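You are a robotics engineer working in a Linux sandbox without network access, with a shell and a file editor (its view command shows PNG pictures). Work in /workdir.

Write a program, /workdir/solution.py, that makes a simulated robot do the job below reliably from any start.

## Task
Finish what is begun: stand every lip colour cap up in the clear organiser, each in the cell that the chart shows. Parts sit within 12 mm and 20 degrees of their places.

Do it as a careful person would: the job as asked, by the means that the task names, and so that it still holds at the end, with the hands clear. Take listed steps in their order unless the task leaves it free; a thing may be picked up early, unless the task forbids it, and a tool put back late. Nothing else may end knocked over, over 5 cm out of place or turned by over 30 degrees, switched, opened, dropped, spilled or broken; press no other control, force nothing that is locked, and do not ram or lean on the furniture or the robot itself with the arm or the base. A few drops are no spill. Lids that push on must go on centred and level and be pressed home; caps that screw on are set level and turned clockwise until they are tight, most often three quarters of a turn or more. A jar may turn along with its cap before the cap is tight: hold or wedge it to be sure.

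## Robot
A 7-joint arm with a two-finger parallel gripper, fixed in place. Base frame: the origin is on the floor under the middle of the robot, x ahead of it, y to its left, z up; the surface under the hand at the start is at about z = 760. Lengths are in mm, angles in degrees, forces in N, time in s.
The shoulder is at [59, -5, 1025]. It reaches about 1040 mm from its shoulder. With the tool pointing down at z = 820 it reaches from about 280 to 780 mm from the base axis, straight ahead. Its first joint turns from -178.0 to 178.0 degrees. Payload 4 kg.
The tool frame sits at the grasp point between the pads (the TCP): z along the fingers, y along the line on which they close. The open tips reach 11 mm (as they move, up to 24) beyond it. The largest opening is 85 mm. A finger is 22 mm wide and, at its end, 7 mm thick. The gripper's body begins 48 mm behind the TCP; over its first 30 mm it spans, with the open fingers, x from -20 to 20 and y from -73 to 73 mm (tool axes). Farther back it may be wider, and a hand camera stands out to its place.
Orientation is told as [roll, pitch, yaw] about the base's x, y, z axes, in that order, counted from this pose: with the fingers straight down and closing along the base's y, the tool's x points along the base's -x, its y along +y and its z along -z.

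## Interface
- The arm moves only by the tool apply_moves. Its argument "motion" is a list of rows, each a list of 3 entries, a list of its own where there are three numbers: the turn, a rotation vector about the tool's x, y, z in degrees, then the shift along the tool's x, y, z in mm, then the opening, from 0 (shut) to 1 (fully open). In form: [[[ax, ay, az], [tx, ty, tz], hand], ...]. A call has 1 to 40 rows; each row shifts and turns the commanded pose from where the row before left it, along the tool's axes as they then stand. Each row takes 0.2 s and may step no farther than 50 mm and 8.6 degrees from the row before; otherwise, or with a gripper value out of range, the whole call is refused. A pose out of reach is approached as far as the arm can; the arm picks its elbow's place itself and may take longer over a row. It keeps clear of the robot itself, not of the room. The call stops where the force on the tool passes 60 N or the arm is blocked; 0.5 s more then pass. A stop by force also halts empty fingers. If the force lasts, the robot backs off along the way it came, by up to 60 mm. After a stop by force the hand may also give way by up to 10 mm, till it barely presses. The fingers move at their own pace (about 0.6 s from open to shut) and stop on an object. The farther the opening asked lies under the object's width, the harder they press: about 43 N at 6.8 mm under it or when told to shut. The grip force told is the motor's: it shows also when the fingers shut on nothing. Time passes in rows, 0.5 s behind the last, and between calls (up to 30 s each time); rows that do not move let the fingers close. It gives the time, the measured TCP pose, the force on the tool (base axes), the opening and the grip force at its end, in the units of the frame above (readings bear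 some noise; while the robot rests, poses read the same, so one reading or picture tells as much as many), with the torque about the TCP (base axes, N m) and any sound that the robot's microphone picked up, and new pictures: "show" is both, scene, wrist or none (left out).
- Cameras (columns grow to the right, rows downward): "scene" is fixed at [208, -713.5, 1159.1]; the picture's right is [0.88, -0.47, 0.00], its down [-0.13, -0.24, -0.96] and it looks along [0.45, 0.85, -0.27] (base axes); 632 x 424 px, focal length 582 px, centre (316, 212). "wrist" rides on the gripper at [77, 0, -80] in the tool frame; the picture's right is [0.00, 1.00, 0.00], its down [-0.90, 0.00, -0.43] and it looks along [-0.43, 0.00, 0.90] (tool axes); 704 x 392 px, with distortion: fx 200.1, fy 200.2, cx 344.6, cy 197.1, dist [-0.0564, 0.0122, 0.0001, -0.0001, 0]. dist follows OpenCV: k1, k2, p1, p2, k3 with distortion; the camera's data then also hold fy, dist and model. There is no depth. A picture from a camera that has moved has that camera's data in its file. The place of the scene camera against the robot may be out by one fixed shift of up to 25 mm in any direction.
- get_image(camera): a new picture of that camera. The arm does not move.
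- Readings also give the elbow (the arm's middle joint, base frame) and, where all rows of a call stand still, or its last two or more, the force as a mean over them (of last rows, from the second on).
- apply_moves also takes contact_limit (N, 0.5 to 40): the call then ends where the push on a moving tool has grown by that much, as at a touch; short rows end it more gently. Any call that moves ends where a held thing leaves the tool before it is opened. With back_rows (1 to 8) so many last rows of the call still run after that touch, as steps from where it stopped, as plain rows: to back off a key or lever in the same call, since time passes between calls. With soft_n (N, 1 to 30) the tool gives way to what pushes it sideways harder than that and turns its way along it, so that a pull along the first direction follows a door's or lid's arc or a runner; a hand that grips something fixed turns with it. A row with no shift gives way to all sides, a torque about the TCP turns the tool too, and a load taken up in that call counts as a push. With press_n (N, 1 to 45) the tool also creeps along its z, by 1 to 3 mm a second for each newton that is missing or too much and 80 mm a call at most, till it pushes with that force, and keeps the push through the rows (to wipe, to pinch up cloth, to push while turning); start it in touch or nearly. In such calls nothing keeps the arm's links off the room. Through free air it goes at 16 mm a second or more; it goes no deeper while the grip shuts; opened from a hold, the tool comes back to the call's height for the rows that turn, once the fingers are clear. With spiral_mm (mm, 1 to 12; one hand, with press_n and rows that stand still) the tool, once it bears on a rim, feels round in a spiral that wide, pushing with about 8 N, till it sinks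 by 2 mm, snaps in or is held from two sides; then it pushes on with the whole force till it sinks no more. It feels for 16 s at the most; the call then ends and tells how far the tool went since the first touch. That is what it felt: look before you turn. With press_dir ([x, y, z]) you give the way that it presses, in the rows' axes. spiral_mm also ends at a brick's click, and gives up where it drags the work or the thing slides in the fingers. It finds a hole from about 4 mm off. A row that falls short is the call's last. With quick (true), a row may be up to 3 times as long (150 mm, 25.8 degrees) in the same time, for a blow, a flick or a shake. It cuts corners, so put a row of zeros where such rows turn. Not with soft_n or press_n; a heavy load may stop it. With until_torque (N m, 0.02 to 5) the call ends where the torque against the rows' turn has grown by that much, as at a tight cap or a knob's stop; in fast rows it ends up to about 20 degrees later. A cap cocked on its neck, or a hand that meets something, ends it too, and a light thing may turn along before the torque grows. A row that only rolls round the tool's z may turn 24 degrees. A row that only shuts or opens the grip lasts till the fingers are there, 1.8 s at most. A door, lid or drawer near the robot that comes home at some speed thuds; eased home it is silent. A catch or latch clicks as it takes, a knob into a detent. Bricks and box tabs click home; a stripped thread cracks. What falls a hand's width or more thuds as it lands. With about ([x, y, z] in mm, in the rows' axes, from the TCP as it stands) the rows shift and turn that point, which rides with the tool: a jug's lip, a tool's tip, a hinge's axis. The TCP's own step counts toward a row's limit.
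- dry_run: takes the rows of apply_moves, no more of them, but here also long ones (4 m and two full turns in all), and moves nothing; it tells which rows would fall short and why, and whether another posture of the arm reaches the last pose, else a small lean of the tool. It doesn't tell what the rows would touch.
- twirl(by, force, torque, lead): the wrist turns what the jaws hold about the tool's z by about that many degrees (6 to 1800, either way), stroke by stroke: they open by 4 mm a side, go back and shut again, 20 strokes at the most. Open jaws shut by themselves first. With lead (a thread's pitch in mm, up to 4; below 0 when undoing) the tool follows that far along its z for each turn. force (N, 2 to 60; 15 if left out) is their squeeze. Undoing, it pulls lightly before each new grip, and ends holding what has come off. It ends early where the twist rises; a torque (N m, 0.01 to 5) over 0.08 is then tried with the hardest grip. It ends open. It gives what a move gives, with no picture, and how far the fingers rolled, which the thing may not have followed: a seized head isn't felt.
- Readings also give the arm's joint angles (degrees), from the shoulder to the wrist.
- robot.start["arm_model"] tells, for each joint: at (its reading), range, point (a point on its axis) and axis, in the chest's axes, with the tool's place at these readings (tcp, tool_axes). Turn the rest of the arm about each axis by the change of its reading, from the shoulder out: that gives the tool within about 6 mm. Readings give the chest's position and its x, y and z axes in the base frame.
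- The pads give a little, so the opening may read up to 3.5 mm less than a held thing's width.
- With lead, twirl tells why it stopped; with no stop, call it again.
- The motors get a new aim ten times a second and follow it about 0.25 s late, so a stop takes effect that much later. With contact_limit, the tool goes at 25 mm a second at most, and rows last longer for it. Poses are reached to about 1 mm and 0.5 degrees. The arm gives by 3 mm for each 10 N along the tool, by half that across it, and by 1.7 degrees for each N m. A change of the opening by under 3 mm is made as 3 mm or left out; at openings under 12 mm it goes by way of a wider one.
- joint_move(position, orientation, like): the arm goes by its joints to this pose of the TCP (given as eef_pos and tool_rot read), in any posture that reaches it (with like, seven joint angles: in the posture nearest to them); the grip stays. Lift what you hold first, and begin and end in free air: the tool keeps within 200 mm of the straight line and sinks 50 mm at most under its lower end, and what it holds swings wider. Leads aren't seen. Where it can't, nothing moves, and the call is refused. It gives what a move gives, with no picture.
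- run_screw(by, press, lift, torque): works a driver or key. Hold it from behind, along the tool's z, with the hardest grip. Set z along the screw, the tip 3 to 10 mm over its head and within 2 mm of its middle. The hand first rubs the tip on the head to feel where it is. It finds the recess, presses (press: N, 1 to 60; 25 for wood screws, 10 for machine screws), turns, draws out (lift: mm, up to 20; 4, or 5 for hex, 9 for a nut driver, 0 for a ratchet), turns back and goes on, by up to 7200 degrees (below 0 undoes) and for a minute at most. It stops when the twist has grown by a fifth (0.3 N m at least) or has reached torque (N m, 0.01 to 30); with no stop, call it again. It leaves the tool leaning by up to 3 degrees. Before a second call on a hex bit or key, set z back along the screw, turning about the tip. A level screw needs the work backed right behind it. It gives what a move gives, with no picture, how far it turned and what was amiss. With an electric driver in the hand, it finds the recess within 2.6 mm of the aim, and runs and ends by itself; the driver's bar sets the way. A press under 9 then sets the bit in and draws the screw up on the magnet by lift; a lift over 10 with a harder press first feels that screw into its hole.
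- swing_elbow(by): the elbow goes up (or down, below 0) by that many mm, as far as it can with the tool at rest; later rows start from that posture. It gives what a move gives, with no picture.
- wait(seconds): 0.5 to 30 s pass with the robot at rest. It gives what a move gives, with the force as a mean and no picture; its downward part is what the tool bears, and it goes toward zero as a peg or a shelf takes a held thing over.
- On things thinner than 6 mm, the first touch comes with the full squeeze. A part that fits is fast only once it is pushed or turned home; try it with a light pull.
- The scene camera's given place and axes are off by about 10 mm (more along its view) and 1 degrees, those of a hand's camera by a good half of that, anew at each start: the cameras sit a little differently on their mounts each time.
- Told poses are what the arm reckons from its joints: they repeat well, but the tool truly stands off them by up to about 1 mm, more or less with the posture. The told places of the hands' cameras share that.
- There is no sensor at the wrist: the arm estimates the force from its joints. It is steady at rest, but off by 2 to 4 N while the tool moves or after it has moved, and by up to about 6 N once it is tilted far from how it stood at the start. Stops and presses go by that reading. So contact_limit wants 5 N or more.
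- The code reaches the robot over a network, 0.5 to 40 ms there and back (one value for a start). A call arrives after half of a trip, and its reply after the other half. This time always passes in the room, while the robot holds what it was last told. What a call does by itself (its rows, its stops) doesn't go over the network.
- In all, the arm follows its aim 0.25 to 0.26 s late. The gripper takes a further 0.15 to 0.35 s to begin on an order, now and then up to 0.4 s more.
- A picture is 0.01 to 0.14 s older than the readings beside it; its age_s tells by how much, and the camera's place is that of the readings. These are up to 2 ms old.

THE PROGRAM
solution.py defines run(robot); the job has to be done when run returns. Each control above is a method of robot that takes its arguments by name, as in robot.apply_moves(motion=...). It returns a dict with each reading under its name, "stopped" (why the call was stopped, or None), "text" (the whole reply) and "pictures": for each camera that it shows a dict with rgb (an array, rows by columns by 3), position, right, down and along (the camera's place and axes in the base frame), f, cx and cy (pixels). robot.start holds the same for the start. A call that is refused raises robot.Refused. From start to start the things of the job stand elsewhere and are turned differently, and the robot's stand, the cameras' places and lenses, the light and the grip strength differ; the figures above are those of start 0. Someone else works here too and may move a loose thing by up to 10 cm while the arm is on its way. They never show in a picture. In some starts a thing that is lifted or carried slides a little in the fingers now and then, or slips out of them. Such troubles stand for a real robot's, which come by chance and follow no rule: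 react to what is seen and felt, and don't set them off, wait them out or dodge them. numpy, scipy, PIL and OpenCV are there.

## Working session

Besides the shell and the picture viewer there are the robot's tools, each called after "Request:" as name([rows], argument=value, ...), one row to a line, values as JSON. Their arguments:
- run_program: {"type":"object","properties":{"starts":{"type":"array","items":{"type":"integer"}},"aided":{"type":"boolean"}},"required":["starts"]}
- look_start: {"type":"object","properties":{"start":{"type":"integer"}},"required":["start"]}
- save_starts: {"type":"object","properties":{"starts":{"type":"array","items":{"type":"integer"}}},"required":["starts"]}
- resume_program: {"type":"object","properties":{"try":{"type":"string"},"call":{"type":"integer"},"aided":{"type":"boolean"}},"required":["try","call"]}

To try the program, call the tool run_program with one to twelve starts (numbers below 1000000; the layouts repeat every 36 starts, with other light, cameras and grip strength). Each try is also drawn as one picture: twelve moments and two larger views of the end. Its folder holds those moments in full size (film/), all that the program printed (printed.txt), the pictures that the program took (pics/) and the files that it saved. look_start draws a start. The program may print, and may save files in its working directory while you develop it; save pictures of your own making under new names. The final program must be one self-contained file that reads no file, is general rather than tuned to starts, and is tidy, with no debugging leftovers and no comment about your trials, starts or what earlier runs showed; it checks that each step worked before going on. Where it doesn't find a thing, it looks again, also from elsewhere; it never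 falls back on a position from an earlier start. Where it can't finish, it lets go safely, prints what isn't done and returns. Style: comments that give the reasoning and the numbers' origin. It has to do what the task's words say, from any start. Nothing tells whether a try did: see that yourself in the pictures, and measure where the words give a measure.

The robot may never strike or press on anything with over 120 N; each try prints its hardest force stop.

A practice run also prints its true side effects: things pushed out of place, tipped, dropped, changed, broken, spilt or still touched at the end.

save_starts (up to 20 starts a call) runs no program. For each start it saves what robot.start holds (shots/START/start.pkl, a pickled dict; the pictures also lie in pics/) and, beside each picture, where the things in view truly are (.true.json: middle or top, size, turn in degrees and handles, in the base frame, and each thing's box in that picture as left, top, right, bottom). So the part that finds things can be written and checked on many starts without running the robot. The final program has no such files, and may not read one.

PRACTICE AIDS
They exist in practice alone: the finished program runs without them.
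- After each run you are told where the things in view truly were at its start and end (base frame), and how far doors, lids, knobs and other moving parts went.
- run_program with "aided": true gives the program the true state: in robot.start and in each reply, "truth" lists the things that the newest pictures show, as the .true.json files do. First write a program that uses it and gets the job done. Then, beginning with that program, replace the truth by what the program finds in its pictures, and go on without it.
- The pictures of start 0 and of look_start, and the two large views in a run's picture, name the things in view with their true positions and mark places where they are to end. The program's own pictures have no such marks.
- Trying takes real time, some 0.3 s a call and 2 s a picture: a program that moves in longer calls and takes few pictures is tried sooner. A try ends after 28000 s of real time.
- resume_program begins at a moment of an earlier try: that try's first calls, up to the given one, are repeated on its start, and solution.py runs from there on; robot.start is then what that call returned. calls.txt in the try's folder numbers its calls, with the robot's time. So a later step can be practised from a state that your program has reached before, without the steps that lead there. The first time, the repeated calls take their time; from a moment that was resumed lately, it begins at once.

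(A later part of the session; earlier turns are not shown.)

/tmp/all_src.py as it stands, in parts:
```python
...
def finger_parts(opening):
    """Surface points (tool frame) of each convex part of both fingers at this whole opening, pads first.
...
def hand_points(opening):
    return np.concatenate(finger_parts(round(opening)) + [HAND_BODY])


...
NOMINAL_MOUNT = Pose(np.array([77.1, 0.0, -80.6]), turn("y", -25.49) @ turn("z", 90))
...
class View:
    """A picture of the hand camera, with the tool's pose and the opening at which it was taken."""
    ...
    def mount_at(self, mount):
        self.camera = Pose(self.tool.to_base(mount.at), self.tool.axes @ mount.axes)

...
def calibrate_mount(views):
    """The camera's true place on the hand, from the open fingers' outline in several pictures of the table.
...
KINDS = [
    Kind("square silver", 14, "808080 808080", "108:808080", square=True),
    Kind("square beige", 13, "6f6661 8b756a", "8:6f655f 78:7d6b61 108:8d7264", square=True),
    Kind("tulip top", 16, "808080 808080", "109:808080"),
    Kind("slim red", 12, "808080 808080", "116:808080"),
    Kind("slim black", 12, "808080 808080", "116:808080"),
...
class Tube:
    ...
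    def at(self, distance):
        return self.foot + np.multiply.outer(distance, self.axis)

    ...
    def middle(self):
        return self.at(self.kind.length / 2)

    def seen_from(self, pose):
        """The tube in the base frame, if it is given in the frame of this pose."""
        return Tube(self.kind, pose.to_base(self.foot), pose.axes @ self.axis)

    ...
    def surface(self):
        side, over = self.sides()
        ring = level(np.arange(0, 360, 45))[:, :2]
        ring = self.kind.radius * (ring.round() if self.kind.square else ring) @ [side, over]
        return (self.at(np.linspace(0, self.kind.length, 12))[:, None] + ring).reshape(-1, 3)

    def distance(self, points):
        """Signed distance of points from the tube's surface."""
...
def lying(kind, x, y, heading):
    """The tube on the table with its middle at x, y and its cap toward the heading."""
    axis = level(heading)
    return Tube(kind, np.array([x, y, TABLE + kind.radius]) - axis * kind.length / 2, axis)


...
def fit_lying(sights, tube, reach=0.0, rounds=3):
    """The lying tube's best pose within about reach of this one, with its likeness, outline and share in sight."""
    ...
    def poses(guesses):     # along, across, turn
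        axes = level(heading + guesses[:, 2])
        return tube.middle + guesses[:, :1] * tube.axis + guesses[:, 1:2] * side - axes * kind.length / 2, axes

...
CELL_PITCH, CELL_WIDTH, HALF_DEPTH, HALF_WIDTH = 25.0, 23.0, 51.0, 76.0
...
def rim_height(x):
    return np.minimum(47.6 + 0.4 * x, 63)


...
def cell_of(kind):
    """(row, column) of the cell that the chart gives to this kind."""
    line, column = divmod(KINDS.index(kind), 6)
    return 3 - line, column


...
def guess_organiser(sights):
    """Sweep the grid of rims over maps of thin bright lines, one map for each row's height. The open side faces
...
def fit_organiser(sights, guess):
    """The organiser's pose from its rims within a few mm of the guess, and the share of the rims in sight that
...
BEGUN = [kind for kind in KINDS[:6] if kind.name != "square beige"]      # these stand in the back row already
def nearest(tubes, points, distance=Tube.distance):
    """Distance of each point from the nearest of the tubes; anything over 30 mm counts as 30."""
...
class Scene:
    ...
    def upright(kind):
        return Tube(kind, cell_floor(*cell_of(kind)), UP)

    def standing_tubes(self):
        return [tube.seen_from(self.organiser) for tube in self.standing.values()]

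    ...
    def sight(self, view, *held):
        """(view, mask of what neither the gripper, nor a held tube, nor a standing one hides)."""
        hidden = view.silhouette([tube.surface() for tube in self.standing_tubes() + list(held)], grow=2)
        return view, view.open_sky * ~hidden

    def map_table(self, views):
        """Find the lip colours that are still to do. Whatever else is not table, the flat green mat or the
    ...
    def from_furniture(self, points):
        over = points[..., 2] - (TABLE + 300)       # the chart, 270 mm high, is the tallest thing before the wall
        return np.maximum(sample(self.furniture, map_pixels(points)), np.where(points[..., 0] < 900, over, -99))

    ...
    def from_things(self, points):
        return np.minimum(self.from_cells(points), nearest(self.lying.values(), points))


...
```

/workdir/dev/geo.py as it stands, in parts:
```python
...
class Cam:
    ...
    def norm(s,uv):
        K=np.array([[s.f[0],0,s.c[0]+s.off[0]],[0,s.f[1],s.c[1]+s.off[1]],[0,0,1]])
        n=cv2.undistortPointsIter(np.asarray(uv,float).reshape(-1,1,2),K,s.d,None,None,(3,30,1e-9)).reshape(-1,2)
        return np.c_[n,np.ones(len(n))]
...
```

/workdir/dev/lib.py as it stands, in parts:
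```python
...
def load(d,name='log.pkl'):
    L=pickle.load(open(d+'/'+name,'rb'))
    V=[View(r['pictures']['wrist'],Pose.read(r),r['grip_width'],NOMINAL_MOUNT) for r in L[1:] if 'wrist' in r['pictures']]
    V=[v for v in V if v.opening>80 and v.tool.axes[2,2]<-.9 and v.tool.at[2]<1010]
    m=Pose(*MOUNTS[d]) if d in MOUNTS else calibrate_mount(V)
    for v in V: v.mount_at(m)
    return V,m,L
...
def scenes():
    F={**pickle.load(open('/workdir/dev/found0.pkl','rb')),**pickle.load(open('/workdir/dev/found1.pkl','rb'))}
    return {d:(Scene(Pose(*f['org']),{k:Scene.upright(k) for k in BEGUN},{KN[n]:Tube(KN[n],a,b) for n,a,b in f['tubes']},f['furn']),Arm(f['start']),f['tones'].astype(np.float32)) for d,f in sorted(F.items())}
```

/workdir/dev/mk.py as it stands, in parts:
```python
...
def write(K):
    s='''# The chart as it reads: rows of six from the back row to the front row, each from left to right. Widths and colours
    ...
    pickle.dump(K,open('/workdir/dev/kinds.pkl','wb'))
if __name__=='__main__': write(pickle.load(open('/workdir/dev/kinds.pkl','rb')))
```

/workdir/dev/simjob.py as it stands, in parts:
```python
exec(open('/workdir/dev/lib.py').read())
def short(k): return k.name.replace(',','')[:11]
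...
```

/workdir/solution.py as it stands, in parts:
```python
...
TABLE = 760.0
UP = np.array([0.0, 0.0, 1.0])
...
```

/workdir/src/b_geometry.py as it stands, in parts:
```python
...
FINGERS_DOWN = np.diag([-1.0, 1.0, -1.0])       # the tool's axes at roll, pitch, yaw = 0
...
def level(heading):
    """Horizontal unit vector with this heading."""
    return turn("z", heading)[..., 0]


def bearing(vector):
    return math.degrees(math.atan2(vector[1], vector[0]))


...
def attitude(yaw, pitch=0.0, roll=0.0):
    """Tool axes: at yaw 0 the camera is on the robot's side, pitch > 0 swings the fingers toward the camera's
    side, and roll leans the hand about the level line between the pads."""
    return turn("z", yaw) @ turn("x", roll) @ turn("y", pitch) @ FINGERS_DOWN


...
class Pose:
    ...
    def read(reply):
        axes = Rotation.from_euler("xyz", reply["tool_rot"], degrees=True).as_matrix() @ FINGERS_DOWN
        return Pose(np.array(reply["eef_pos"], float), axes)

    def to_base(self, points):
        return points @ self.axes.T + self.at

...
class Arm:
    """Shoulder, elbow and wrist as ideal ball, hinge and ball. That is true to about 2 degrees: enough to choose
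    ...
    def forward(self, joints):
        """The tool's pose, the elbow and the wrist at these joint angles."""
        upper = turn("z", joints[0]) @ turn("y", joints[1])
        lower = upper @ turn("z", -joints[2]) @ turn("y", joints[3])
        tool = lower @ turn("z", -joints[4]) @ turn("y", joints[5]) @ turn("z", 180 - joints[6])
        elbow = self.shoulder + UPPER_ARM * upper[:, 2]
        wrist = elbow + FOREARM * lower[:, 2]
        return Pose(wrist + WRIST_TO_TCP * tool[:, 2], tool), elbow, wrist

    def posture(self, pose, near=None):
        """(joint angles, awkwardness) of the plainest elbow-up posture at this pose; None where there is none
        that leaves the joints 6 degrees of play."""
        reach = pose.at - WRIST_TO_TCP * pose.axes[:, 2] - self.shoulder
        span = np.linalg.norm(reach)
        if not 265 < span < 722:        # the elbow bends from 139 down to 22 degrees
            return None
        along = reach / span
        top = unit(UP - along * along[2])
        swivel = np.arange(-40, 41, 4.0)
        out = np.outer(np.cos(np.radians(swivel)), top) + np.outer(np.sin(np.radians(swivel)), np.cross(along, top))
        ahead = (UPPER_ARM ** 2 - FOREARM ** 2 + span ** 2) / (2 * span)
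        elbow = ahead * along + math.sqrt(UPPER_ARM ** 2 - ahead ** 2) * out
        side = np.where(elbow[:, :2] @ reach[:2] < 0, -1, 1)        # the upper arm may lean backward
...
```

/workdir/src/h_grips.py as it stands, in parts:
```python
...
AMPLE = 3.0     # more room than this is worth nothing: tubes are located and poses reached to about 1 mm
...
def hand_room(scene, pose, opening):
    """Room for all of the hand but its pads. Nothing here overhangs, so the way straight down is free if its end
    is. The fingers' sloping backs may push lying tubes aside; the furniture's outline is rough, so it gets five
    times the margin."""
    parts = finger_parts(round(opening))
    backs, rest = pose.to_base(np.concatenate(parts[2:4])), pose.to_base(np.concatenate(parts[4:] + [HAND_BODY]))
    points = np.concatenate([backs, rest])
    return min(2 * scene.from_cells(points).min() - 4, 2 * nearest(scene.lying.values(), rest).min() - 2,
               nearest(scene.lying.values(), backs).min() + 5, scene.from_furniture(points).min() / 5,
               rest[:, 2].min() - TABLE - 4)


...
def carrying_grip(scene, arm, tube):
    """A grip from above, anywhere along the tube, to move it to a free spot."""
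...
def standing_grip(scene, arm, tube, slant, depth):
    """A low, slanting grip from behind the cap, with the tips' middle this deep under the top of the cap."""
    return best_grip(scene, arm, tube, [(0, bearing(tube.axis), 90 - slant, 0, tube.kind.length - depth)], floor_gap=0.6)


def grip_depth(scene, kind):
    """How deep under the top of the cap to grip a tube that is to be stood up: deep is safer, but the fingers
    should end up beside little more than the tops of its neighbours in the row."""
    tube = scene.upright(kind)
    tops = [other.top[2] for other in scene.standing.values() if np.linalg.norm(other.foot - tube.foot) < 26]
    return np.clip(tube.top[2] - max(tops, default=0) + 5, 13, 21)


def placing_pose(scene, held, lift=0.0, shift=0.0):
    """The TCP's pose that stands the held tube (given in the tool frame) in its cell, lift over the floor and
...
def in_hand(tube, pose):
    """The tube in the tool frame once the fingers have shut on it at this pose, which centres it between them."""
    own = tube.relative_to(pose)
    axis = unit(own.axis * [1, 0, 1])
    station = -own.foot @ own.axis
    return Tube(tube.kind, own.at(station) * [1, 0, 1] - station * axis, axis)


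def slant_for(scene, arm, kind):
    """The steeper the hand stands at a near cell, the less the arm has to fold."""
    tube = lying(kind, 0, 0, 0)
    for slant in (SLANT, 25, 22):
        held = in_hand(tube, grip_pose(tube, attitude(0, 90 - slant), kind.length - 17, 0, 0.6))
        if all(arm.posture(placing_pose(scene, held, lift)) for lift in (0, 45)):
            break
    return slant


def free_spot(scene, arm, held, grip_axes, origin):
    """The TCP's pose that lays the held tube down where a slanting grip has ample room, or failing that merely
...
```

```bash
cd /workdir; sed -i 's/if not 265 < span < 722:        # the elbow bends from 139 down to 22 degrees/if not 260 < span < 722:        # the elbow bends from 142 down to 22 degrees/' src/b_geometry.py
sed -i 's/for slant in (SLANT, 25, 22):/for slant in (SLANT, 26, 24, 23):/; s/rest\[:, 2\].min() - TABLE - 4)/rest[:, 2].min() - TABLE - 3)/' src/h_grips.py
cat >> src/h_grips.py <<'E'


def seating(scene, held):
    """(lift, shift) at which to let go of the held tube: as near the floor as the fingers get beside the
    neighbours, using the cell's play to the side if that helps."""
    play = max(0.0, (CELL_WIDTH - held.kind.width) / 2 - 2)
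    fingers = np.concatenate(finger_parts(round(held.kind.width)))
    others = scene.standing_tubes()
    for lift in np.arange(0.5, 18, 1.5):
        for shift in (0, play / 2, -play / 2, play, -play):
            if nearest(others, placing_pose(scene, held, lift, shift).to_base(fingers)).min() > 1.5:
                return lift, shift
    return lift, 0
E
cat > src/i_hand.py <<'E'
# ---------------------------------------------------------------- moving

class Mishap(Exception):
    """Things are not as they were thought to be: a tube has gone, slipped out or is in the way."""


class Hand:
    """The arm's controls, and what the gripper holds."""

    def __init__(self, robot):
        self.robot, self.reply = robot, robot.start
        self.arm = Arm(robot.start)
        self.mount = NOMINAL_MOUNT
        self.order = 85.0       # the opening last asked for
        self.held = None        # the tube between the fingers, in the tool frame

    @property
    def pose(self):
        return Pose.read(self.reply)

    @property
    def joints(self):
        return np.array(self.reply["joint angles"])

    @property
    def opening(self):
        return self.reply["grip_width"]

    def take_reply(self, reply):
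        """Keep the readings, and notice a lost tube: the pads give by 3.5 mm at most."""
        self.reply = reply
        if self.held and self.opening < self.held.kind.width - 4.5:
            name, self.held = self.held.kind.name, None
            raise Mishap(f"{name} slipped out of the fingers")

    def slide(self, *targets, opening=None, step=45.0, **options):
        """Set the opening, then go in straight lines through the poses. True if nothing stopped the move."""
        rows, pose = [], self.pose
        if opening is not None:
            self.order = opening
        still = [[0, 0, 0], [0, 0, 0], self.order / 85]
        if opening is not None or not targets:
            rows.append(still)
        for target in targets:
            twist = Rotation.from_matrix(pose.axes.T @ target.axes).as_rotvec(degrees=True)
            count = math.ceil(max(np.linalg.norm(target.at - pose.at) / step, np.linalg.norm(twist) / 7, 0.1))
            for i in range(count):
                axes = pose.axes @ Rotation.from_rotvec(twist * i / count, degrees=True).as_matrix()
                rows.append([(twist / count).tolist(), ((target.at - pose.at) @ axes / count).tolist(), still[2]])
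            rows.append(still)      # the arm lags by a row, and would cut the corner
            pose = target
        for first in range(0, len(rows), 40):
            self.take_reply(self.robot.apply_moves(motion=rows[first:first + 40], **options))
            if self.reply["stopped"]:
                return False
        return True

    def swing(self, pose, joints):
        orientation = Rotation.from_matrix(pose.axes @ FINGERS_DOWN).as_euler("xyz", degrees=True)
        self.take_reply(self.robot.joint_move(position=pose.at.tolist(), orientation=orientation.tolist(),
                                              like=joints.tolist()))
        return not self.reply["stopped"]

    def look(self, *targets, opening=None):
        """Slide, and return the hand camera's view from there."""
        self.slide(*targets, opening=opening, show="wrist")
        return View(self.reply["pictures"]["wrist"], self.pose, self.opening, self.mount)

    def travel(self, scene, target):
        """Go by the joints to the target, or to a pose from which a straight slide reaches it. The way is as low
        as is safe, so that a tube that slips out does not fall far."""
        body = hand_points(max(self.opening, self.order))[::3]
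        if self.held:
            body = np.concatenate([body, self.held.surface()])

        def room(poses):
            points = np.array([pose.to_base(body) for pose in poses])
            return np.array([min(scene.from_things(points).min(), points[..., 2].min() - TABLE),
                             scene.from_furniture(points).min()])

        def exits(pose):
            """Poses above and nearer the robot that a straight slide joins to this one, the closest first."""
            floor, inward = np.minimum(room([pose]) - 1, 4), -level(bearing(pose.at))
            for rise, pull in itertools.product((0, 25, 50, 85, 120, 160, 200), (0, 30, 70, 130)):
                shift = rise * UP + pull * inward
                if self.arm.posture(pose.moved(shift)):
                    if (room([pose.moved(shift * part) for part in np.linspace(0.1, 1, 10)]) >= floor).all():
                        yield rise + 0.6 * pull, pose.moved(shift), room([pose.moved(shift)])

        def shortfall(rooms):
            return np.maximum(14 - rooms, 0) @ [1, 0.3]

        here, best = self.pose, None
        pairs = itertools.product([(0, here, room([here]))] + [way for way in exits(here) if way[0]], exits(target))
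        ways = [(30 * shortfall(np.minimum(a[2], b[2])) + a[0] + b[0], a[0] + b[0], a[1], b[1]) for a, b in pairs]
        for least_cost, detour, start, end in sorted(ways, key=lambda way: way[0]):
            if best and least_cost >= best[0]:
                break
            first = self.joints if start is here else self.arm.posture(start, self.joints)[0]
            last = self.arm.posture(end, first)[0]
            path = np.linspace(first, last, 3 + int(abs(last - first).max() / 4))
            cost = 30 * shortfall(room([self.arm.forward(joints)[0] for joints in path])) + detour
            if not best or cost < best[0]:
                best = cost, start, end, last
        if not best:
            raise Mishap("a pose is out of reach")
        _, start, end, last = best
        if not ((start is here or self.slide(start)) and self.swing(end, last)):
            raise Mishap("the arm was stopped on its way")
E
cat > src/j_job.py <<'E'
# ---------------------------------------------------------------- the job

# From these places (x, y at z = 975) the hand camera sees the whole work area at least three times.
SURVEY = [(520, -190), (680, -190), (680, 0), (520, 0), (520, 190), (680, 190), (560, 380)]
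HOVER = 45.0        # over a grip: the finger tips are clear of all lying tubes


class Job:
    def __init__(self, robot):
        self.hand = Hand(robot)
        self.arm = self.hand.arm
        self.scene = None

    def survey(self):
        hand = self.hand
        stops = [Pose(np.array([x, y, 975.0]), attitude(180, 20)) for x, y in SURVEY]
        if self.scene:
            hand.travel(self.scene, stops[0])
        else:
            hand.swing(stops[0], self.arm.posture(stops[0], hand.joints)[0])
        views = [hand.look(stop, opening=85 if stop is stops[0] else None) for stop in stops]
        if not self.scene:
            hand.mount = calibrate_mount(views)
            for view in views:
                view.mount_at(hand.mount)
            self.scene = Scene(None, {kind: Scene.upright(kind) for kind in BEGUN}, {}, None)
        sights = [(view, view.open_sky) for view in views]
        self.scene.organiser = fit_organiser(sights, guess_organiser(sights))[0]
        self.scene.map_table(views)

    def refit(self, view, tube):
        """Update the tube and its neighbours from a close view."""
        scene, sights = self.scene, [self.scene.sight(view)]
        for reach in (4.5, 18):
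            found, colour, outline, share = fit_lying(sights, tube, reach)
            if colour > 0.55 and outline > 0.7 and share > 0.4:
                break
        else:
            raise Mishap(f"{tube.kind.name} is no longer where it was")
        for other in list(scene.lying.values()):
            if other is not tube and tube.distance(other.surface()).min() < 20:
                moved, colour, outline, share = fit_lying(sights, other, 3)
                if colour > 0.55 and outline > 0.7 and share > 0.5:
                    scene.lying[other.kind] = moved
        scene.lying[tube.kind] = found
        return found

    def pick(self, tube, grip, plan):
        """Look at the tube from over the grip, plan the grip afresh and take it. True if the tube is held."""
        hand, scene = self.hand, self.scene
        for _ in range(3):
            above = grip.pose.moved(HOVER * UP)
            wide = max(grip.opening, 50) if hand_room(scene, above, 50) > AMPLE else grip.opening
            if hand.opening > wide + 3:
                hand.slide(opening=wide)
            hand.travel(scene, above)
            tube = self.refit(hand.look(above, opening=wide), tube)
            grip = plan(tube)
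            if grip is None:
                return False
            if np.linalg.norm(grip.pose.at - above.at + HOVER * UP) < 30 and np.trace(grip.pose.axes.T @ above.axes) > 2.8:
                break
        else:
            hand.travel(scene, grip.pose.moved(HOVER * UP))
        above = grip.pose.moved(HOVER * UP)
        hand.slide(above, grip.pose.moved(26 * UP), opening=grip.opening)
        hand.slide(grip.pose, step=4.5, contact_limit=8 if grip.room > 1 else 14)
        if hand.pose.at[2] < grip.pose.at[2] + 3:
            hand.slide(opening=0)
            if -3.5 < hand.opening - tube.kind.width < 2:
                del scene.lying[tube.kind]
                hand.held = in_hand(tube, hand.pose)
                hand.slide(above, step=25)
                return True
            hand.slide(opening=max(grip.opening, hand.opening + 4))
        hand.slide(above)
        return False

    def lay_down(self, grip_axes):
        """Lay the held tube on a free spot; grip_axes are the tool's axes at which it is level."""
        hand, scene, held = self.hand, self.scene, self.hand.held
        spot = free_spot(scene, self.arm, held, grip_axes, hand.pose.at)
        hand.travel(scene, spot.moved(30 * UP))
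        hand.slide(spot.moved(30 * UP), spot.moved(12 * UP))
        hand.slide(spot, step=4, contact_limit=10)
        tube = held.seen_from(hand.pose)
        scene.lying[held.kind] = lying(held.kind, *tube.middle[:2], bearing(tube.axis))
        hand.held = None
        hand.slide(spot.moved(HOVER * UP), opening=held.kind.width + 10)

    def insert(self):
        hand, scene, held = self.hand, self.scene, self.hand.held
        floor = scene.upright(held.kind).foot
        depth = rim_height(floor[0] - CELL_PITCH / 2) - floor[2]        # of the floor under the cell's front rim
        over = depth + 22       # the back rim is 10 mm higher
        hand.travel(scene, placing_pose(scene, held, over))
        view = hand.look(placing_pose(scene, held, over))
        organiser, share = fit_organiser([scene.sight(view, held.seen_from(view.tool))], scene.organiser)
        if share > 0.4:
            scene.organiser = organiser
        lift, shift = seating(scene, held)
        seat = placing_pose(scene, held, lift, shift)
        for nudge in ((0, 0), (1.5, 0), (-1.5, 0), (0, 1.5), (0, -1.5)):
            pose = seat.moved(scene.organiser.axes[:, :2] @ nudge)
            hand.slide(pose.moved((depth + 15 - lift) * UP), pose, step=3, contact_limit=6)
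            if hand.pose.at[2] - seat.at[2] + lift < depth - 6:
                break
            hand.slide(hand.pose.moved(12 * UP))
        else:
            return False
        hand.held = None
        scene.standing[held.kind] = Tube(held.kind, floor + [0, shift, 0], UP)
        hand.slide(opening=held.kind.width + 3.5)
        hand.look(hand.pose.moved(35 * UP))
        return True

    def advance(self, kind):
        """One pick toward standing this kind in its cell: of the tube itself, or of one that hems it in."""
        scene, arm = self.scene, self.arm
        if kind not in scene.lying:
            raise Mishap(f"{kind.name} is not in sight")
        tube, slant, depth = scene.lying[kind], slant_for(scene, arm, kind), grip_depth(scene, kind)

        def slanting(tube):
            grip = standing_grip(scene, arm, tube, slant, depth)
            return grip if grip and grip.room > 2 else None

        if grip := slanting(tube):
            if self.pick(tube, grip, slanting):
                grip_axes = attitude(0, 90 - slant)
                if not self.insert():
                    self.lay_down(grip_axes)
            return
        options = [(carrying_grip(scene, arm, tube), tube)]
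        if options[0][0] is None or options[0][0].room < 0.5:
            options += [(carrying_grip(scene, arm, other), other) for other in scene.lying.values()
                        if other is not tube and tube.distance(other.surface()).min() < 25]
        options = [(min(grip.room, 1) - (other is not tube) * (0.8 + tube.distance(other.surface()).min() / 20), grip, other)
                   for grip, other in options if grip]
        _, grip, tube = max(options, key=lambda option: option[0])
        if self.pick(tube, grip, functools.partial(carrying_grip, scene, arm)):
            self.lay_down(self.hand.pose.axes)

    def work(self):
        self.survey()
        # Back rows first, so that the hand leans over empty cells; short before long, so that it clears neighbours.
        for kind in sorted(KINDS, key=lambda kind: (-cell_of(kind)[0], kind.length)):
            for _ in range(9):
                if kind in self.scene.standing:
                    break
                try:
                    self.advance(kind)
                except Mishap as mishap:
                    print(f"Looking again: {mishap}.")
                    self.survey()
        self.hand.travel(self.scene, Pose(np.array([480.0, 0, 1000]), attitude(0, -20)))
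        self.hand.look()


def run(robot):
    Job(robot).work()
E
cat > dev/harness.py <<'E'
import pickle,time,traceback
np.set_printoptions(suppress=True,precision=1,linewidth=250)
_T=open('trace.txt','a'); _LOG=[]; _EV=[]; _t0=time.time()
def trace(*a): print(*a,file=_T,flush=True)
def _s(x):
    if isinstance(x,Tube): return f'<{x.kind.name} {x.middle} h{bearing(x.axis):.1f} z{x.axis[2]:.2f}>'
    if isinstance(x,Kind): return x.name
    if isinstance(x,Pose): return f'P{x.at}{Rotation.from_matrix(x.axes@FINGERS_DOWN).as_euler("xyz",degrees=True)}'
    if isinstance(x,Grip): return f'G({_s(x.pose)} w{x.opening:.1f} room{x.room:.1f} cost{x.cost:.1f})'
    if isinstance(x,(tuple,list)): return '('+', '.join(_s(y) for y in x[:6])+')'
    if isinstance(x,(float,np.floating)): return '%.2f'%x
    if isinstance(x,(int,bool,str,np.bool_)) or x is None: return str(x)
    if isinstance(x,np.ndarray) and x.size<8: return str(x)
    return '.'
def _p(x):
    if isinstance(x,Tube): return ('T',x.kind.name,x.foot,x.axis)
    if isinstance(x,Pose): return ('P',x.at,x.axes)
    if isinstance(x,(tuple,list)): return [_p(y) for y in x]
    if isinstance(x,dict): return [_p(y) for y in x.values()]
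    return x if isinstance(x,(int,float,str,np.floating)) else None
class _Proxy:
    def __init__(s,r): s._r=r; s.start=r.start; s.Refused=r.Refused; s._rec(r.start,'start',{})
    def _rec(s,r,n,kw):
        c=dict(r); c['pictures']={k:{**p,'rgb':cv2.imencode('.png',p['rgb'])[1]} for k,p in (r.get('pictures') or {}).items()}
        j=_JOB[0] if _JOB else None
        if j and j.scene: c['belief']=dict(held=_p(j.hand.held),org=_p(j.scene.organiser),lying=_p(j.scene.lying),standing=_p(j.scene.standing),mount=_p(j.hand.mount),ctx=list(_CTX))
        c['call']=(n,kw); _LOG.append(c)
        trace('   #%d'%(len(_LOG)-1),n[:5],'w%.0f c%.0f'%(time.time()-_t0,r['clock']),r['eef_pos'],r['tool_rot'],'F',r['wrist_force'],'g',r['grip_width'],r['gripper_force'],'J',np.array(r['joint angles']).round().astype(int),'PIC' if c['pictures'] else '',('STOP '+r['stopped'][:110]) if r.get('stopped') else '',[ (k,r[k]) for k in r if 'sound' in k or 'heard' in k] or '')
        return r
    def __getattr__(s,n):
        f=getattr(s._r,n); return lambda **kw: s._rec(f(**kw),n,kw)
_JOB=[]; _CTX=[]
def _wrap(f,name,pre):
    def g(*a,**k):
        if name.startswith('Job') and not _JOB: _JOB.append(a[0])
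        if pre: trace('>'*(1+len(_CTX)),name,' '.join(x for x in map(_s,a) if x!='.'))
        elif any(c in('Job.survey','free_spot') for c in _CTX) and name in('fit_lying','standing_grip'): return f(*a,**k)
        _CTX.append(name); t=time.process_time()
        try: r=f(*a,**k)
        finally: _CTX.pop()
        if r is not None or not pre: trace(' '*(1+len(_CTX)),name,'->',_s(r),'%.1fs'%(time.process_time()-t))
        _EV.append((len(_LOG)-1,name,_p(a),_p(r)))
        return r
    return g
for _n in [n for n in vars(Job) if not n.startswith('_') and n!='work']: setattr(Job,_n,_wrap(getattr(Job,_n),'Job.'+_n,True))
for _n in TRACED: globals()[_n]=_wrap(globals()[_n],_n,False)
_run=run; _print=print
def print(*a,**k):
    if 'file' not in k: trace('PRINT',*a)
    _print(*a,**k)
def run(robot):
    try: _run(_Proxy(robot))
    except BaseException: trace(traceback.format_exc()); raise
    finally: pickle.dump((_LOG,_EV),open('log.pkl','wb'))
E
cat > dev/build.py <<'E'
import glob,sys
src='\n\n'.join(open(f).read() for f in sorted(glob.glob('/workdir/src/[a-z]_*.py')))
if len(sys.argv)>1 and sys.argv[1]=='final': open('/workdir/solution.py','w').write(src)
else:
    extra=open(sys.argv[1]).read() if len(sys.argv)>1 else ''
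    open('/workdir/solution.py','w').write(src+'\n'+extra+"\nTRACED=[n for n in 'fit_lying fit_organiser carrying_grip standing_grip free_spot seating fit_held fit_standing'.split() if n in globals()]\n"+open('/workdir/dev/harness.py').read())
E
cat > dev/fake.py <<'E'
# kinematic stand-in for the robot: checks the planning code paths and timing without the simulator
exec(open('/workdir/dev/lib.py').read())
class Fake:
    def __init__(s,arm,start):
        s.arm=arm; s.p=Pose(np.array([560.,380,975]),attitude(180,20)); s.q=arm.posture(s.p)[0]; s.w=85; s.start={**start,**s.rep()}; s.n=0; s.t=0; s.job=None; s.low=[]
    def rep(s): return dict(eef_pos=s.p.at.tolist(),tool_rot=Rotation.from_matrix(s.p.axes@FINGERS_DOWN).as_euler('xyz',degrees=True).tolist(),grip_width=s.w,stopped=None,**{'joint angles':list(s.q)})
    def check(s,p,tag,lim):
        h=s.job.hand; S=s.job.scene; b=hand_points(s.w); b=p.to_base(np.concatenate([b,h.held.surface()]) if h.held else b)
        r=(round(S.from_things(b).min()),round(S.from_furniture(b).min()),round(b[:,2].min()-TABLE))
        if min(r)<lim: s.low.append((tag,r))
    def apply_moves(s,motion,**k):
        s.n+=1; s.t+=.5+.2*len(motion)
        for a,t,g in motion:
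            assert np.linalg.norm(a)<8.6 and np.linalg.norm(t)<=50 and 0<=g<=1
            s.p=Pose(s.p.to_base(np.array(t,float)),s.p.axes@Rotation.from_rotvec(a,degrees=True).as_matrix())
            if g: s.w=g*85
            elif not s.job.hand.held: s.w=min(s.job.scene.lying.values(),key=lambda t:t.distance(s.p.to_base(np.array([0,0,20.])))).kind.width
        r=s.arm.posture(s.p,s.q)
        if r is None: s.low.append(('reach',s.p.at.round()))
        else: s.q=r[0]
        return s.rep()
    def joint_move(s,position,orientation,like):
        s.n+=1; s.t+=.5+abs(s.q-like).max()/20; n=len(s.low)
        for q in np.linspace(s.q,like,30): s.check(s.arm.forward(q)[0],'swing',5)
        s.low[n:]=sorted(s.low[n:],key=lambda x:min(x[1]))[:1]
        s.q=np.array(like); s.p=Pose.read(dict(eef_pos=position,tool_rot=orientation)); return s.rep()
def flook(self,*t,opening=None): self.slide(*t,opening=opening); return type('V',(),{'tool':self.pose})
Hand.look=flook; Job.survey=lambda s:None; Job.refit=lambda s,v,t:t; fit_organiser=lambda s,g:(g,1); Scene.sight=lambda *a:None
_seat=seating; LIFTS=[]
def seating(S,h): r=_seat(S,h); LIFTS.append('%s:%g/%.1f'%(h.kind.name[:5],*r)); return r
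F={**pickle.load(open('/workdir/dev/found0.pkl','rb')),**pickle.load(open('/workdir/dev/found1.pkl','rb'))}
if __name__=='__main__':
  for d,(S,arm,t) in scenes().items():
    if not any(d.endswith('start'+a) for a in sys.argv[1:]): continue
    t0=time.time(); R=Fake(arm,F[d]['start']); J=Job(R); R.job=J; J.scene=S; LIFTS.clear(); J.work()
    print(d[14:],'%.0fs'%(time.time()-t0),'calls',R.n,'sim %.0f'%R.t,len(S.standing),R.low,*LIFTS,flush=True)
E
export OMP_NUM_THREADS=1; timeout 500 python dev/fake.py 13 > /tmp/o0 2>&1 & timeout 500 python dev/fake.py 19; wait; cat /tmp/o0
```

```text
005_start19 107s calls 426 sim 961 24 [] squar:6.5/1.5 short:0.5/0.0 long,:0.5/0.0 slim :0.5/0.0 long,:0.5/0.0 dark :0.5/-0.5 mauve:0.5/0.0 red s:0.5/0.0 cream:0.5/0.0 coral:0.5/0.0 flowe:0.5/-1.4 all p:0.5/0.5 red, :3.5/1.0 pale :0.5/0.0 black:17/0.0 peach:0.5/0.0 lilac:15.5/0.0 squar:14/0.0 brown:17/0.0
010_start13 92s calls 427 sim 935 24 [] squar:6.5/1.5 short:0.5/0.0 long,:0.5/0.0 slim :0.5/0.0 long,:0.5/0.0 dark :0.5/-0.5 mauve:0.5/0.0 red s:0.5/0.0 cream:0.5/0.0 coral:0.5/0.0 flowe:0.5/-1.4 all p:0.5/0.5 red, :3.5/1.0 pale :0.5/0.0 black:17/0.0 peach:0.5/0.0 lilac:15.5/0.0 squar:14/0.0 brown:15.5/0.0
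```

```bash
cd /workdir; python dev/build.py
```

```text
(no output)
```

Request:
run_program(starts=[19,13,1], aided=true)

```text
start 19: the program crashed; ended at 586 s after 225 calls; force stops 0; side effects: lip medal/cap is still touched; picture: runs/013_start19/film.png
truly, at the start (base frame, mm): clear lipstick organiser middle [697.0, -36.0, 791.0], turned -91.0 degrees; black lipstick middle [542.0, 67.0, 770.0], turned 175.0 degrees; pale pink lemon-print lip gloss middle [611.0, -41.0, 769.0], turned 76.0 degrees; lilac-cap lip gloss middle [613.0, -166.0, 769.0], turned 32.0 degrees; peach lemon-print lip gloss middle [698.0, -191.0, 769.0], turned -97.0 degrees; square pink lipstick middle [671.0, -207.0, 771.0], turned -98.0 degrees; gold-cap lip gloss middle [715.0, -261.0, 768.0], turned -85.0 degrees; crusted cream lip oil middle [683.0, 181.0, 768.0], turned 81.0 degrees; silver-cap lip gloss middle [638.0, -118.0, 768.0], turned 24.0 degrees; purple lip cream middle [531.0, -109.0, 768.0], turned -7.0 degrees; coral and pink lip tint middle [620.0, 15.0, 768.0], turned -161.0 degrees; flower-cap lip gloss middle [606.0, 1.0, 767.0], turned 15.0 degrees; red-striped lip tint middle [631.0, -146.0, 769.0], turned 24.0 degrees; crusted white lip tint middle [687.0, 162.0, 766.0], turned 82.0 degrees; clear pink lip gloss middle [712.0, -139.0, 768.0], turned -93.0 degrees; short pink black-cap lip gloss middle [672.0, 124.0, 768.0], turned 83.0 degrees
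truly, at the end (base frame, mm): clear lipstick organiser middle [697.0, -36.0, 791.0], turned -91.0 degrees; black lipstick middle [542.0, 67.0, 770.0], turned 175.0 degrees; pale pink lemon-print lip gloss middle [611.0, -41.0, 769.0], turned 76.0 degrees; lilac-cap lip gloss middle [613.0, -166.0, 769.0], turned 32.0 degrees; peach lemon-print lip gloss middle [698.0, -191.0, 769.0], turned -97.0 degrees; square pink lipstick middle [671.0, -207.0, 771.0], turned -98.0 degrees; gold-cap lip gloss middle [715.0, -261.0, 768.0], turned -85.0 degrees; crusted cream lip oil middle [683.0, 182.0, 768.0], turned 81.0 degrees; silver-cap lip gloss middle [638.0, -118.0, 768.0], turned 24.0 degrees; purple lip cream middle [531.0, -109.0, 768.0], turned -7.0 degrees; coral and pink lip tint middle [620.0, 15.0, 768.0], turned -161.0 degrees; flower-cap lip gloss middle [606.0, 1.0, 767.0], turned 15.0 degrees; red-striped lip tint middle [631.0, -146.0, 769.0], turned 24.0 degrees; crusted white lip tint middle [713.0, 27.0, 813.0], turned -59.0 degrees; clear pink lip gloss middle [613.0, -269.0, 934.0], turned 67.0 degrees; short pink black-cap lip gloss middle [678.0, 123.0, 768.0], turned 76.0 degrees
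Traceback (most recent call last):
  File "solution.py", line 1369, in run
    try: _run(_Proxy(robot))
         ~~~~^^^^^^^^^^^^^^^
  File "solution.py", line 1314, in run
    Job(robot).work()
    ~~~~~~~~~~~~~~~^^
  File "solution.py", line 1305, in work
    self.advance(kind)
    ~~~~~~~~~~~~^^^^^^
  File "solution.py", line 1356, in g
    try: r=f(*a,**k)
           ~^^^^^^^^
  File "solution.py", line 1284, in advance
    if not self.insert():
           ~~~~~~~~~~~^^
  File "solution.py", line 1356, in g
    try: r=f(*a,**k)
           ~^^^^^^^^
  File "solution.py", line 1249, in insert
    hand.travel(scene, placing_pose(scene, held, over))
    ~~~~~~~~~~~^^^^^^^^^^^^^^^^^^^^^^^^^^^^^^^^^^^^^^^^
  File "solution.py", line 1150, in travel
    if not ((start is here or self.slide(start)) and self.swing(end, last)):
                                                     ~~~~~~~~~~^^^^^^^^^^^
  File "solution.py", line 1102, in swing
    self.take_reply(self.robot.joint_move(position=pose.at.tolist(), orientation=orientation.tolist(),
                    ~~~~~~~~~~~~~~~~~~~~~^^^^^^^^^^^^^^^^^^^^^^^^^^^^^^^^^^^^^^^^^^^^^^^^^^^^^^^^^^^^^
  File "solution.py", line 1348, in <lambda>
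    f=getattr(s._r,n); return lambda **kw: s._rec(f(**kw),n,kw)
                                                  ~^^^^^^
Refused: it found no way there; nothing moved

start 13: the program crashed; ended at 81 s after 27 calls; force stops 0; side effects: lip nude/cap is still touched; picture: runs/013_start13/film.png
truly, at the start (base frame, mm): clear lipstick organiser middle [478.0, 102.0, 791.0], turned -94.0 degrees; black lipstick middle [568.0, 135.0, 770.0], turned -166.0 degrees; pale pink lemon-print lip gloss middle [611.0, 59.0, 769.0], turned 76.0 degrees; lilac-cap lip gloss middle [619.0, -67.0, 769.0], turned 22.0 degrees; peach lemon-print lip gloss middle [787.0, -50.0, 769.0], turned -97.0 degrees; square pink lipstick middle [671.0, -107.0, 771.0], turned -98.0 degrees; gold-cap lip gloss middle [759.0, -145.0, 768.0], turned -80.0 degrees; crusted cream lip oil middle [683.0, 281.0, 768.0], turned 81.0 degrees; silver-cap lip gloss middle [638.0, -18.0, 768.0], turned 24.0 degrees; purple lip cream middle [578.0, -55.0, 768.0], turned -14.0 degrees; coral and pink lip tint middle [620.0, 115.0, 768.0], turned -161.0 degrees; flower-cap lip gloss middle [606.0, 101.0, 767.0], turned 15.0 degrees; red-striped lip tint middle [631.0, -46.0, 769.0], turned 23.0 degrees; crusted white lip tint middle [687.0, 262.0, 766.0], turned 82.0 degrees; clear pink lip gloss middle [758.0, -7.0, 768.0], turned -86.0 degrees; short pink black-cap lip gloss middle [672.0, 224.0, 768.0], turned 83.0 degrees
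truly, at the end (base frame, mm): clear lipstick organiser middle [478.0, 102.0, 791.0], turned -94.0 degrees; black lipstick middle [568.0, 135.0, 770.0], turned -166.0 degrees; pale pink lemon-print lip gloss middle [611.0, 59.0, 769.0], turned 76.0 degrees; lilac-cap lip gloss middle [619.0, -67.0, 769.0], turned 22.0 degrees; peach lemon-print lip gloss middle [787.0, -50.0, 769.0], turned -97.0 degrees; square pink lipstick middle [671.0, -107.0, 771.0], turned -98.0 degrees; gold-cap lip gloss middle [759.0, -145.0, 768.0], turned -80.0 degrees; crusted cream lip oil middle [683.0, 281.0, 768.0], turned 81.0 degrees; silver-cap lip gloss middle [638.0, -18.0, 768.0], turned 24.0 degrees; purple lip cream middle [578.0, -55.0, 768.0], turned -14.0 degrees; coral and pink lip tint middle [620.0, 115.0, 768.0], turned -161.0 degrees; flower-cap lip gloss middle [606.0, 101.0, 767.0], turned 15.0 degrees; red-striped lip tint middle [631.0, -46.0, 769.0], turned 23.0 degrees; crusted white lip tint middle [687.0, 262.0, 766.0], turned 82.0 degrees; clear pink lip gloss middle [758.0, -7.0, 768.0], turned -86.0 degrees; short pink black-cap lip gloss middle [672.0, 224.0, 768.0], turned 83.0 degrees
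Traceback (most recent call last):
  File "solution.py", line 1369, in run
    try: _run(_Proxy(robot))
         ~~~~^^^^^^^^^^^^^^^
  File "solution.py", line 1314, in run
    Job(robot).work()
    ~~~~~~~~~~~~~~~^^
  File "solution.py", line 1305, in work
    self.advance(kind)
    ~~~~~~~~~~~~^^^^^^
  File "solution.py", line 1356, in g
    try: r=f(*a,**k)
           ~^^^^^^^^
  File "solution.py", line 1284, in advance
    if not self.insert():
           ~~~~~~~~~~~^^
  File "solution.py", line 1356, in g
    try: r=f(*a,**k)
           ~^^^^^^^^
  File "solution.py", line 1249, in insert
    hand.travel(scene, placing_pose(scene, held, over))
    ~~~~~~~~~~~^^^^^^^^^^^^^^^^^^^^^^^^^^^^^^^^^^^^^^^^
  File "solution.py", line 1150, in travel
    if not ((start is here or self.slide(start)) and self.swing(end, last)):
                                                     ~~~~~~~~~~^^^^^^^^^^^
  File "solution.py", line 1102, in swing
    self.take_reply(self.robot.joint_move(position=pose.at.tolist(), orientation=orientation.tolist(),
                    ~~~~~~~~~~~~~~~~~~~~~^^^^^^^^^^^^^^^^^^^^^^^^^^^^^^^^^^^^^^^^^^^^^^^^^^^^^^^^^^^^^
  File "solution.py", line 1348, in <lambda>
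    f=getattr(s._r,n); return lambda **kw: s._rec(f(**kw),n,kw)
                                                  ~^^^^^^
Refused: it found no way there; nothing moved

start 1: the program crashed; ended at 646 s after 236 calls; force stops 0; side effects: lip striped/cap is still touched; picture: runs/013_start1/film.png
truly, at the start (base frame, mm): clear lipstick organiser middle [747.0, 14.0, 791.0], turned -91.0 degrees; black lipstick middle [580.0, 79.0, 770.0], turned -179.0 degrees; pale pink lemon-print lip gloss middle [661.0, 9.0, 769.0], turned 76.0 degrees; lilac-cap lip gloss middle [669.0, -117.0, 769.0], turned 22.0 degrees; peach lemon-print lip gloss middle [748.0, -141.0, 769.0], turned -97.0 degrees; square pink lipstick middle [721.0, -157.0, 771.0], turned -98.0 degrees; gold-cap lip gloss middle [776.0, -197.0, 768.0], turned -79.0 degrees; crusted cream lip oil middle [733.0, 231.0, 768.0], turned 81.0 degrees; silver-cap lip gloss middle [688.0, -68.0, 768.0], turned 24.0 degrees; purple lip cream middle [611.0, -125.0, 768.0], turned -26.0 degrees; coral and pink lip tint middle [670.0, 65.0, 768.0], turned -161.0 degrees; flower-cap lip gloss middle [656.0, 51.0, 767.0], turned 15.0 degrees; red-striped lip tint middle [681.0, -96.0, 769.0], turned 24.0 degrees; crusted white lip tint middle [737.0, 212.0, 766.0], turned 82.0 degrees; clear pink lip gloss middle [759.0, -94.0, 768.0], turned -96.0 degrees; short pink black-cap lip gloss middle [722.0, 174.0, 768.0], turned 83.0 degrees
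truly, at the end (base frame, mm): clear lipstick organiser middle [747.0, 14.0, 791.0], turned -91.0 degrees; black lipstick middle [580.0, 79.0, 770.0], turned -179.0 degrees; pale pink lemon-print lip gloss middle [661.0, 9.0, 769.0], turned 76.0 degrees; lilac-cap lip gloss middle [692.0, -194.0, 769.0], turned 75.0 degrees; peach lemon-print lip gloss middle [748.0, -141.0, 769.0], turned -97.0 degrees; square pink lipstick middle [721.0, -157.0, 771.0], turned -98.0 degrees; gold-cap lip gloss middle [776.0, -197.0, 768.0], turned -79.0 degrees; crusted cream lip oil middle [736.0, 201.0, 768.0], turned -90.0 degrees; silver-cap lip gloss middle [688.0, -68.0, 768.0], turned 24.0 degrees; purple lip cream middle [650.0, -218.0, 769.0], turned 71.0 degrees; coral and pink lip tint middle [670.0, 65.0, 768.0], turned -161.0 degrees; flower-cap lip gloss middle [656.0, 51.0, 767.0], turned 15.0 degrees; red-striped lip tint middle [609.0, -96.0, 839.0], turned 56.0 degrees; crusted white lip tint middle [758.0, 76.0, 813.0], turned 1.0 degrees; clear pink lip gloss middle [761.0, 47.0, 823.0], turned -33.0 degrees; short pink black-cap lip gloss middle [760.0, 26.0, 806.0], turned -98.0 degrees
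Looking again: mauve, pink cap is no longer where it was.
Traceback (most recent call last):
  File "solution.py", line 1369, in run
    try: _run(_Proxy(robot))
         ~~~~^^^^^^^^^^^^^^^
  File "solution.py", line 1314, in run
    Job(robot).work()
    ~~~~~~~~~~~~~~~^^
  File "solution.py", line 1305, in work
    self.advance(kind)
    ~~~~~~~~~~~~^^^^^^
  File "solution.py", line 1356, in g
    try: r=f(*a,**k)
           ~^^^^^^^^
  File "solution.py", line 1284, in advance
    if not self.insert():
           ~~~~~~~~~~~^^
  File "solution.py", line 1356, in g
    try: r=f(*a,**k)
           ~^^^^^^^^
  File "solution.py", line 1249, in insert
    hand.travel(scene, placing_pose(scene, held, over))
    ~~~~~~~~~~~^^^^^^^^^^^^^^^^^^^^^^^^^^^^^^^^^^^^^^^^
  File "solution.py", line 1150, in travel
    if not ((start is here or self.slide(start)) and self.swing(end, last)):
                                                     ~~~~~~~~~~^^^^^^^^^^^
  File "solution.py", line 1102, in swing
    self.take_reply(self.robot.joint_move(position=pose.at.tolist(), orientation=orientation.tolist(),
                    ~~~~~~~~~~~~~~~~~~~~~^^^^^^^^^^^^^^^^^^^^^^^^^^^^^^^^^^^^^^^^^^^^^^^^^^^^^^^^^^^^^
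  File "solution.py", line 1348, in <lambda>
    f=getattr(s._r,n); return lambda **kw: s._rec(f(**kw),n,kw)
                                                  ~^^^^^^
Refused: it found no way there; nothing moved
```

```bash
cd /workdir; ls runs | tail -4
```

```text
012_start13
013_start1
013_start13
013_start19
```

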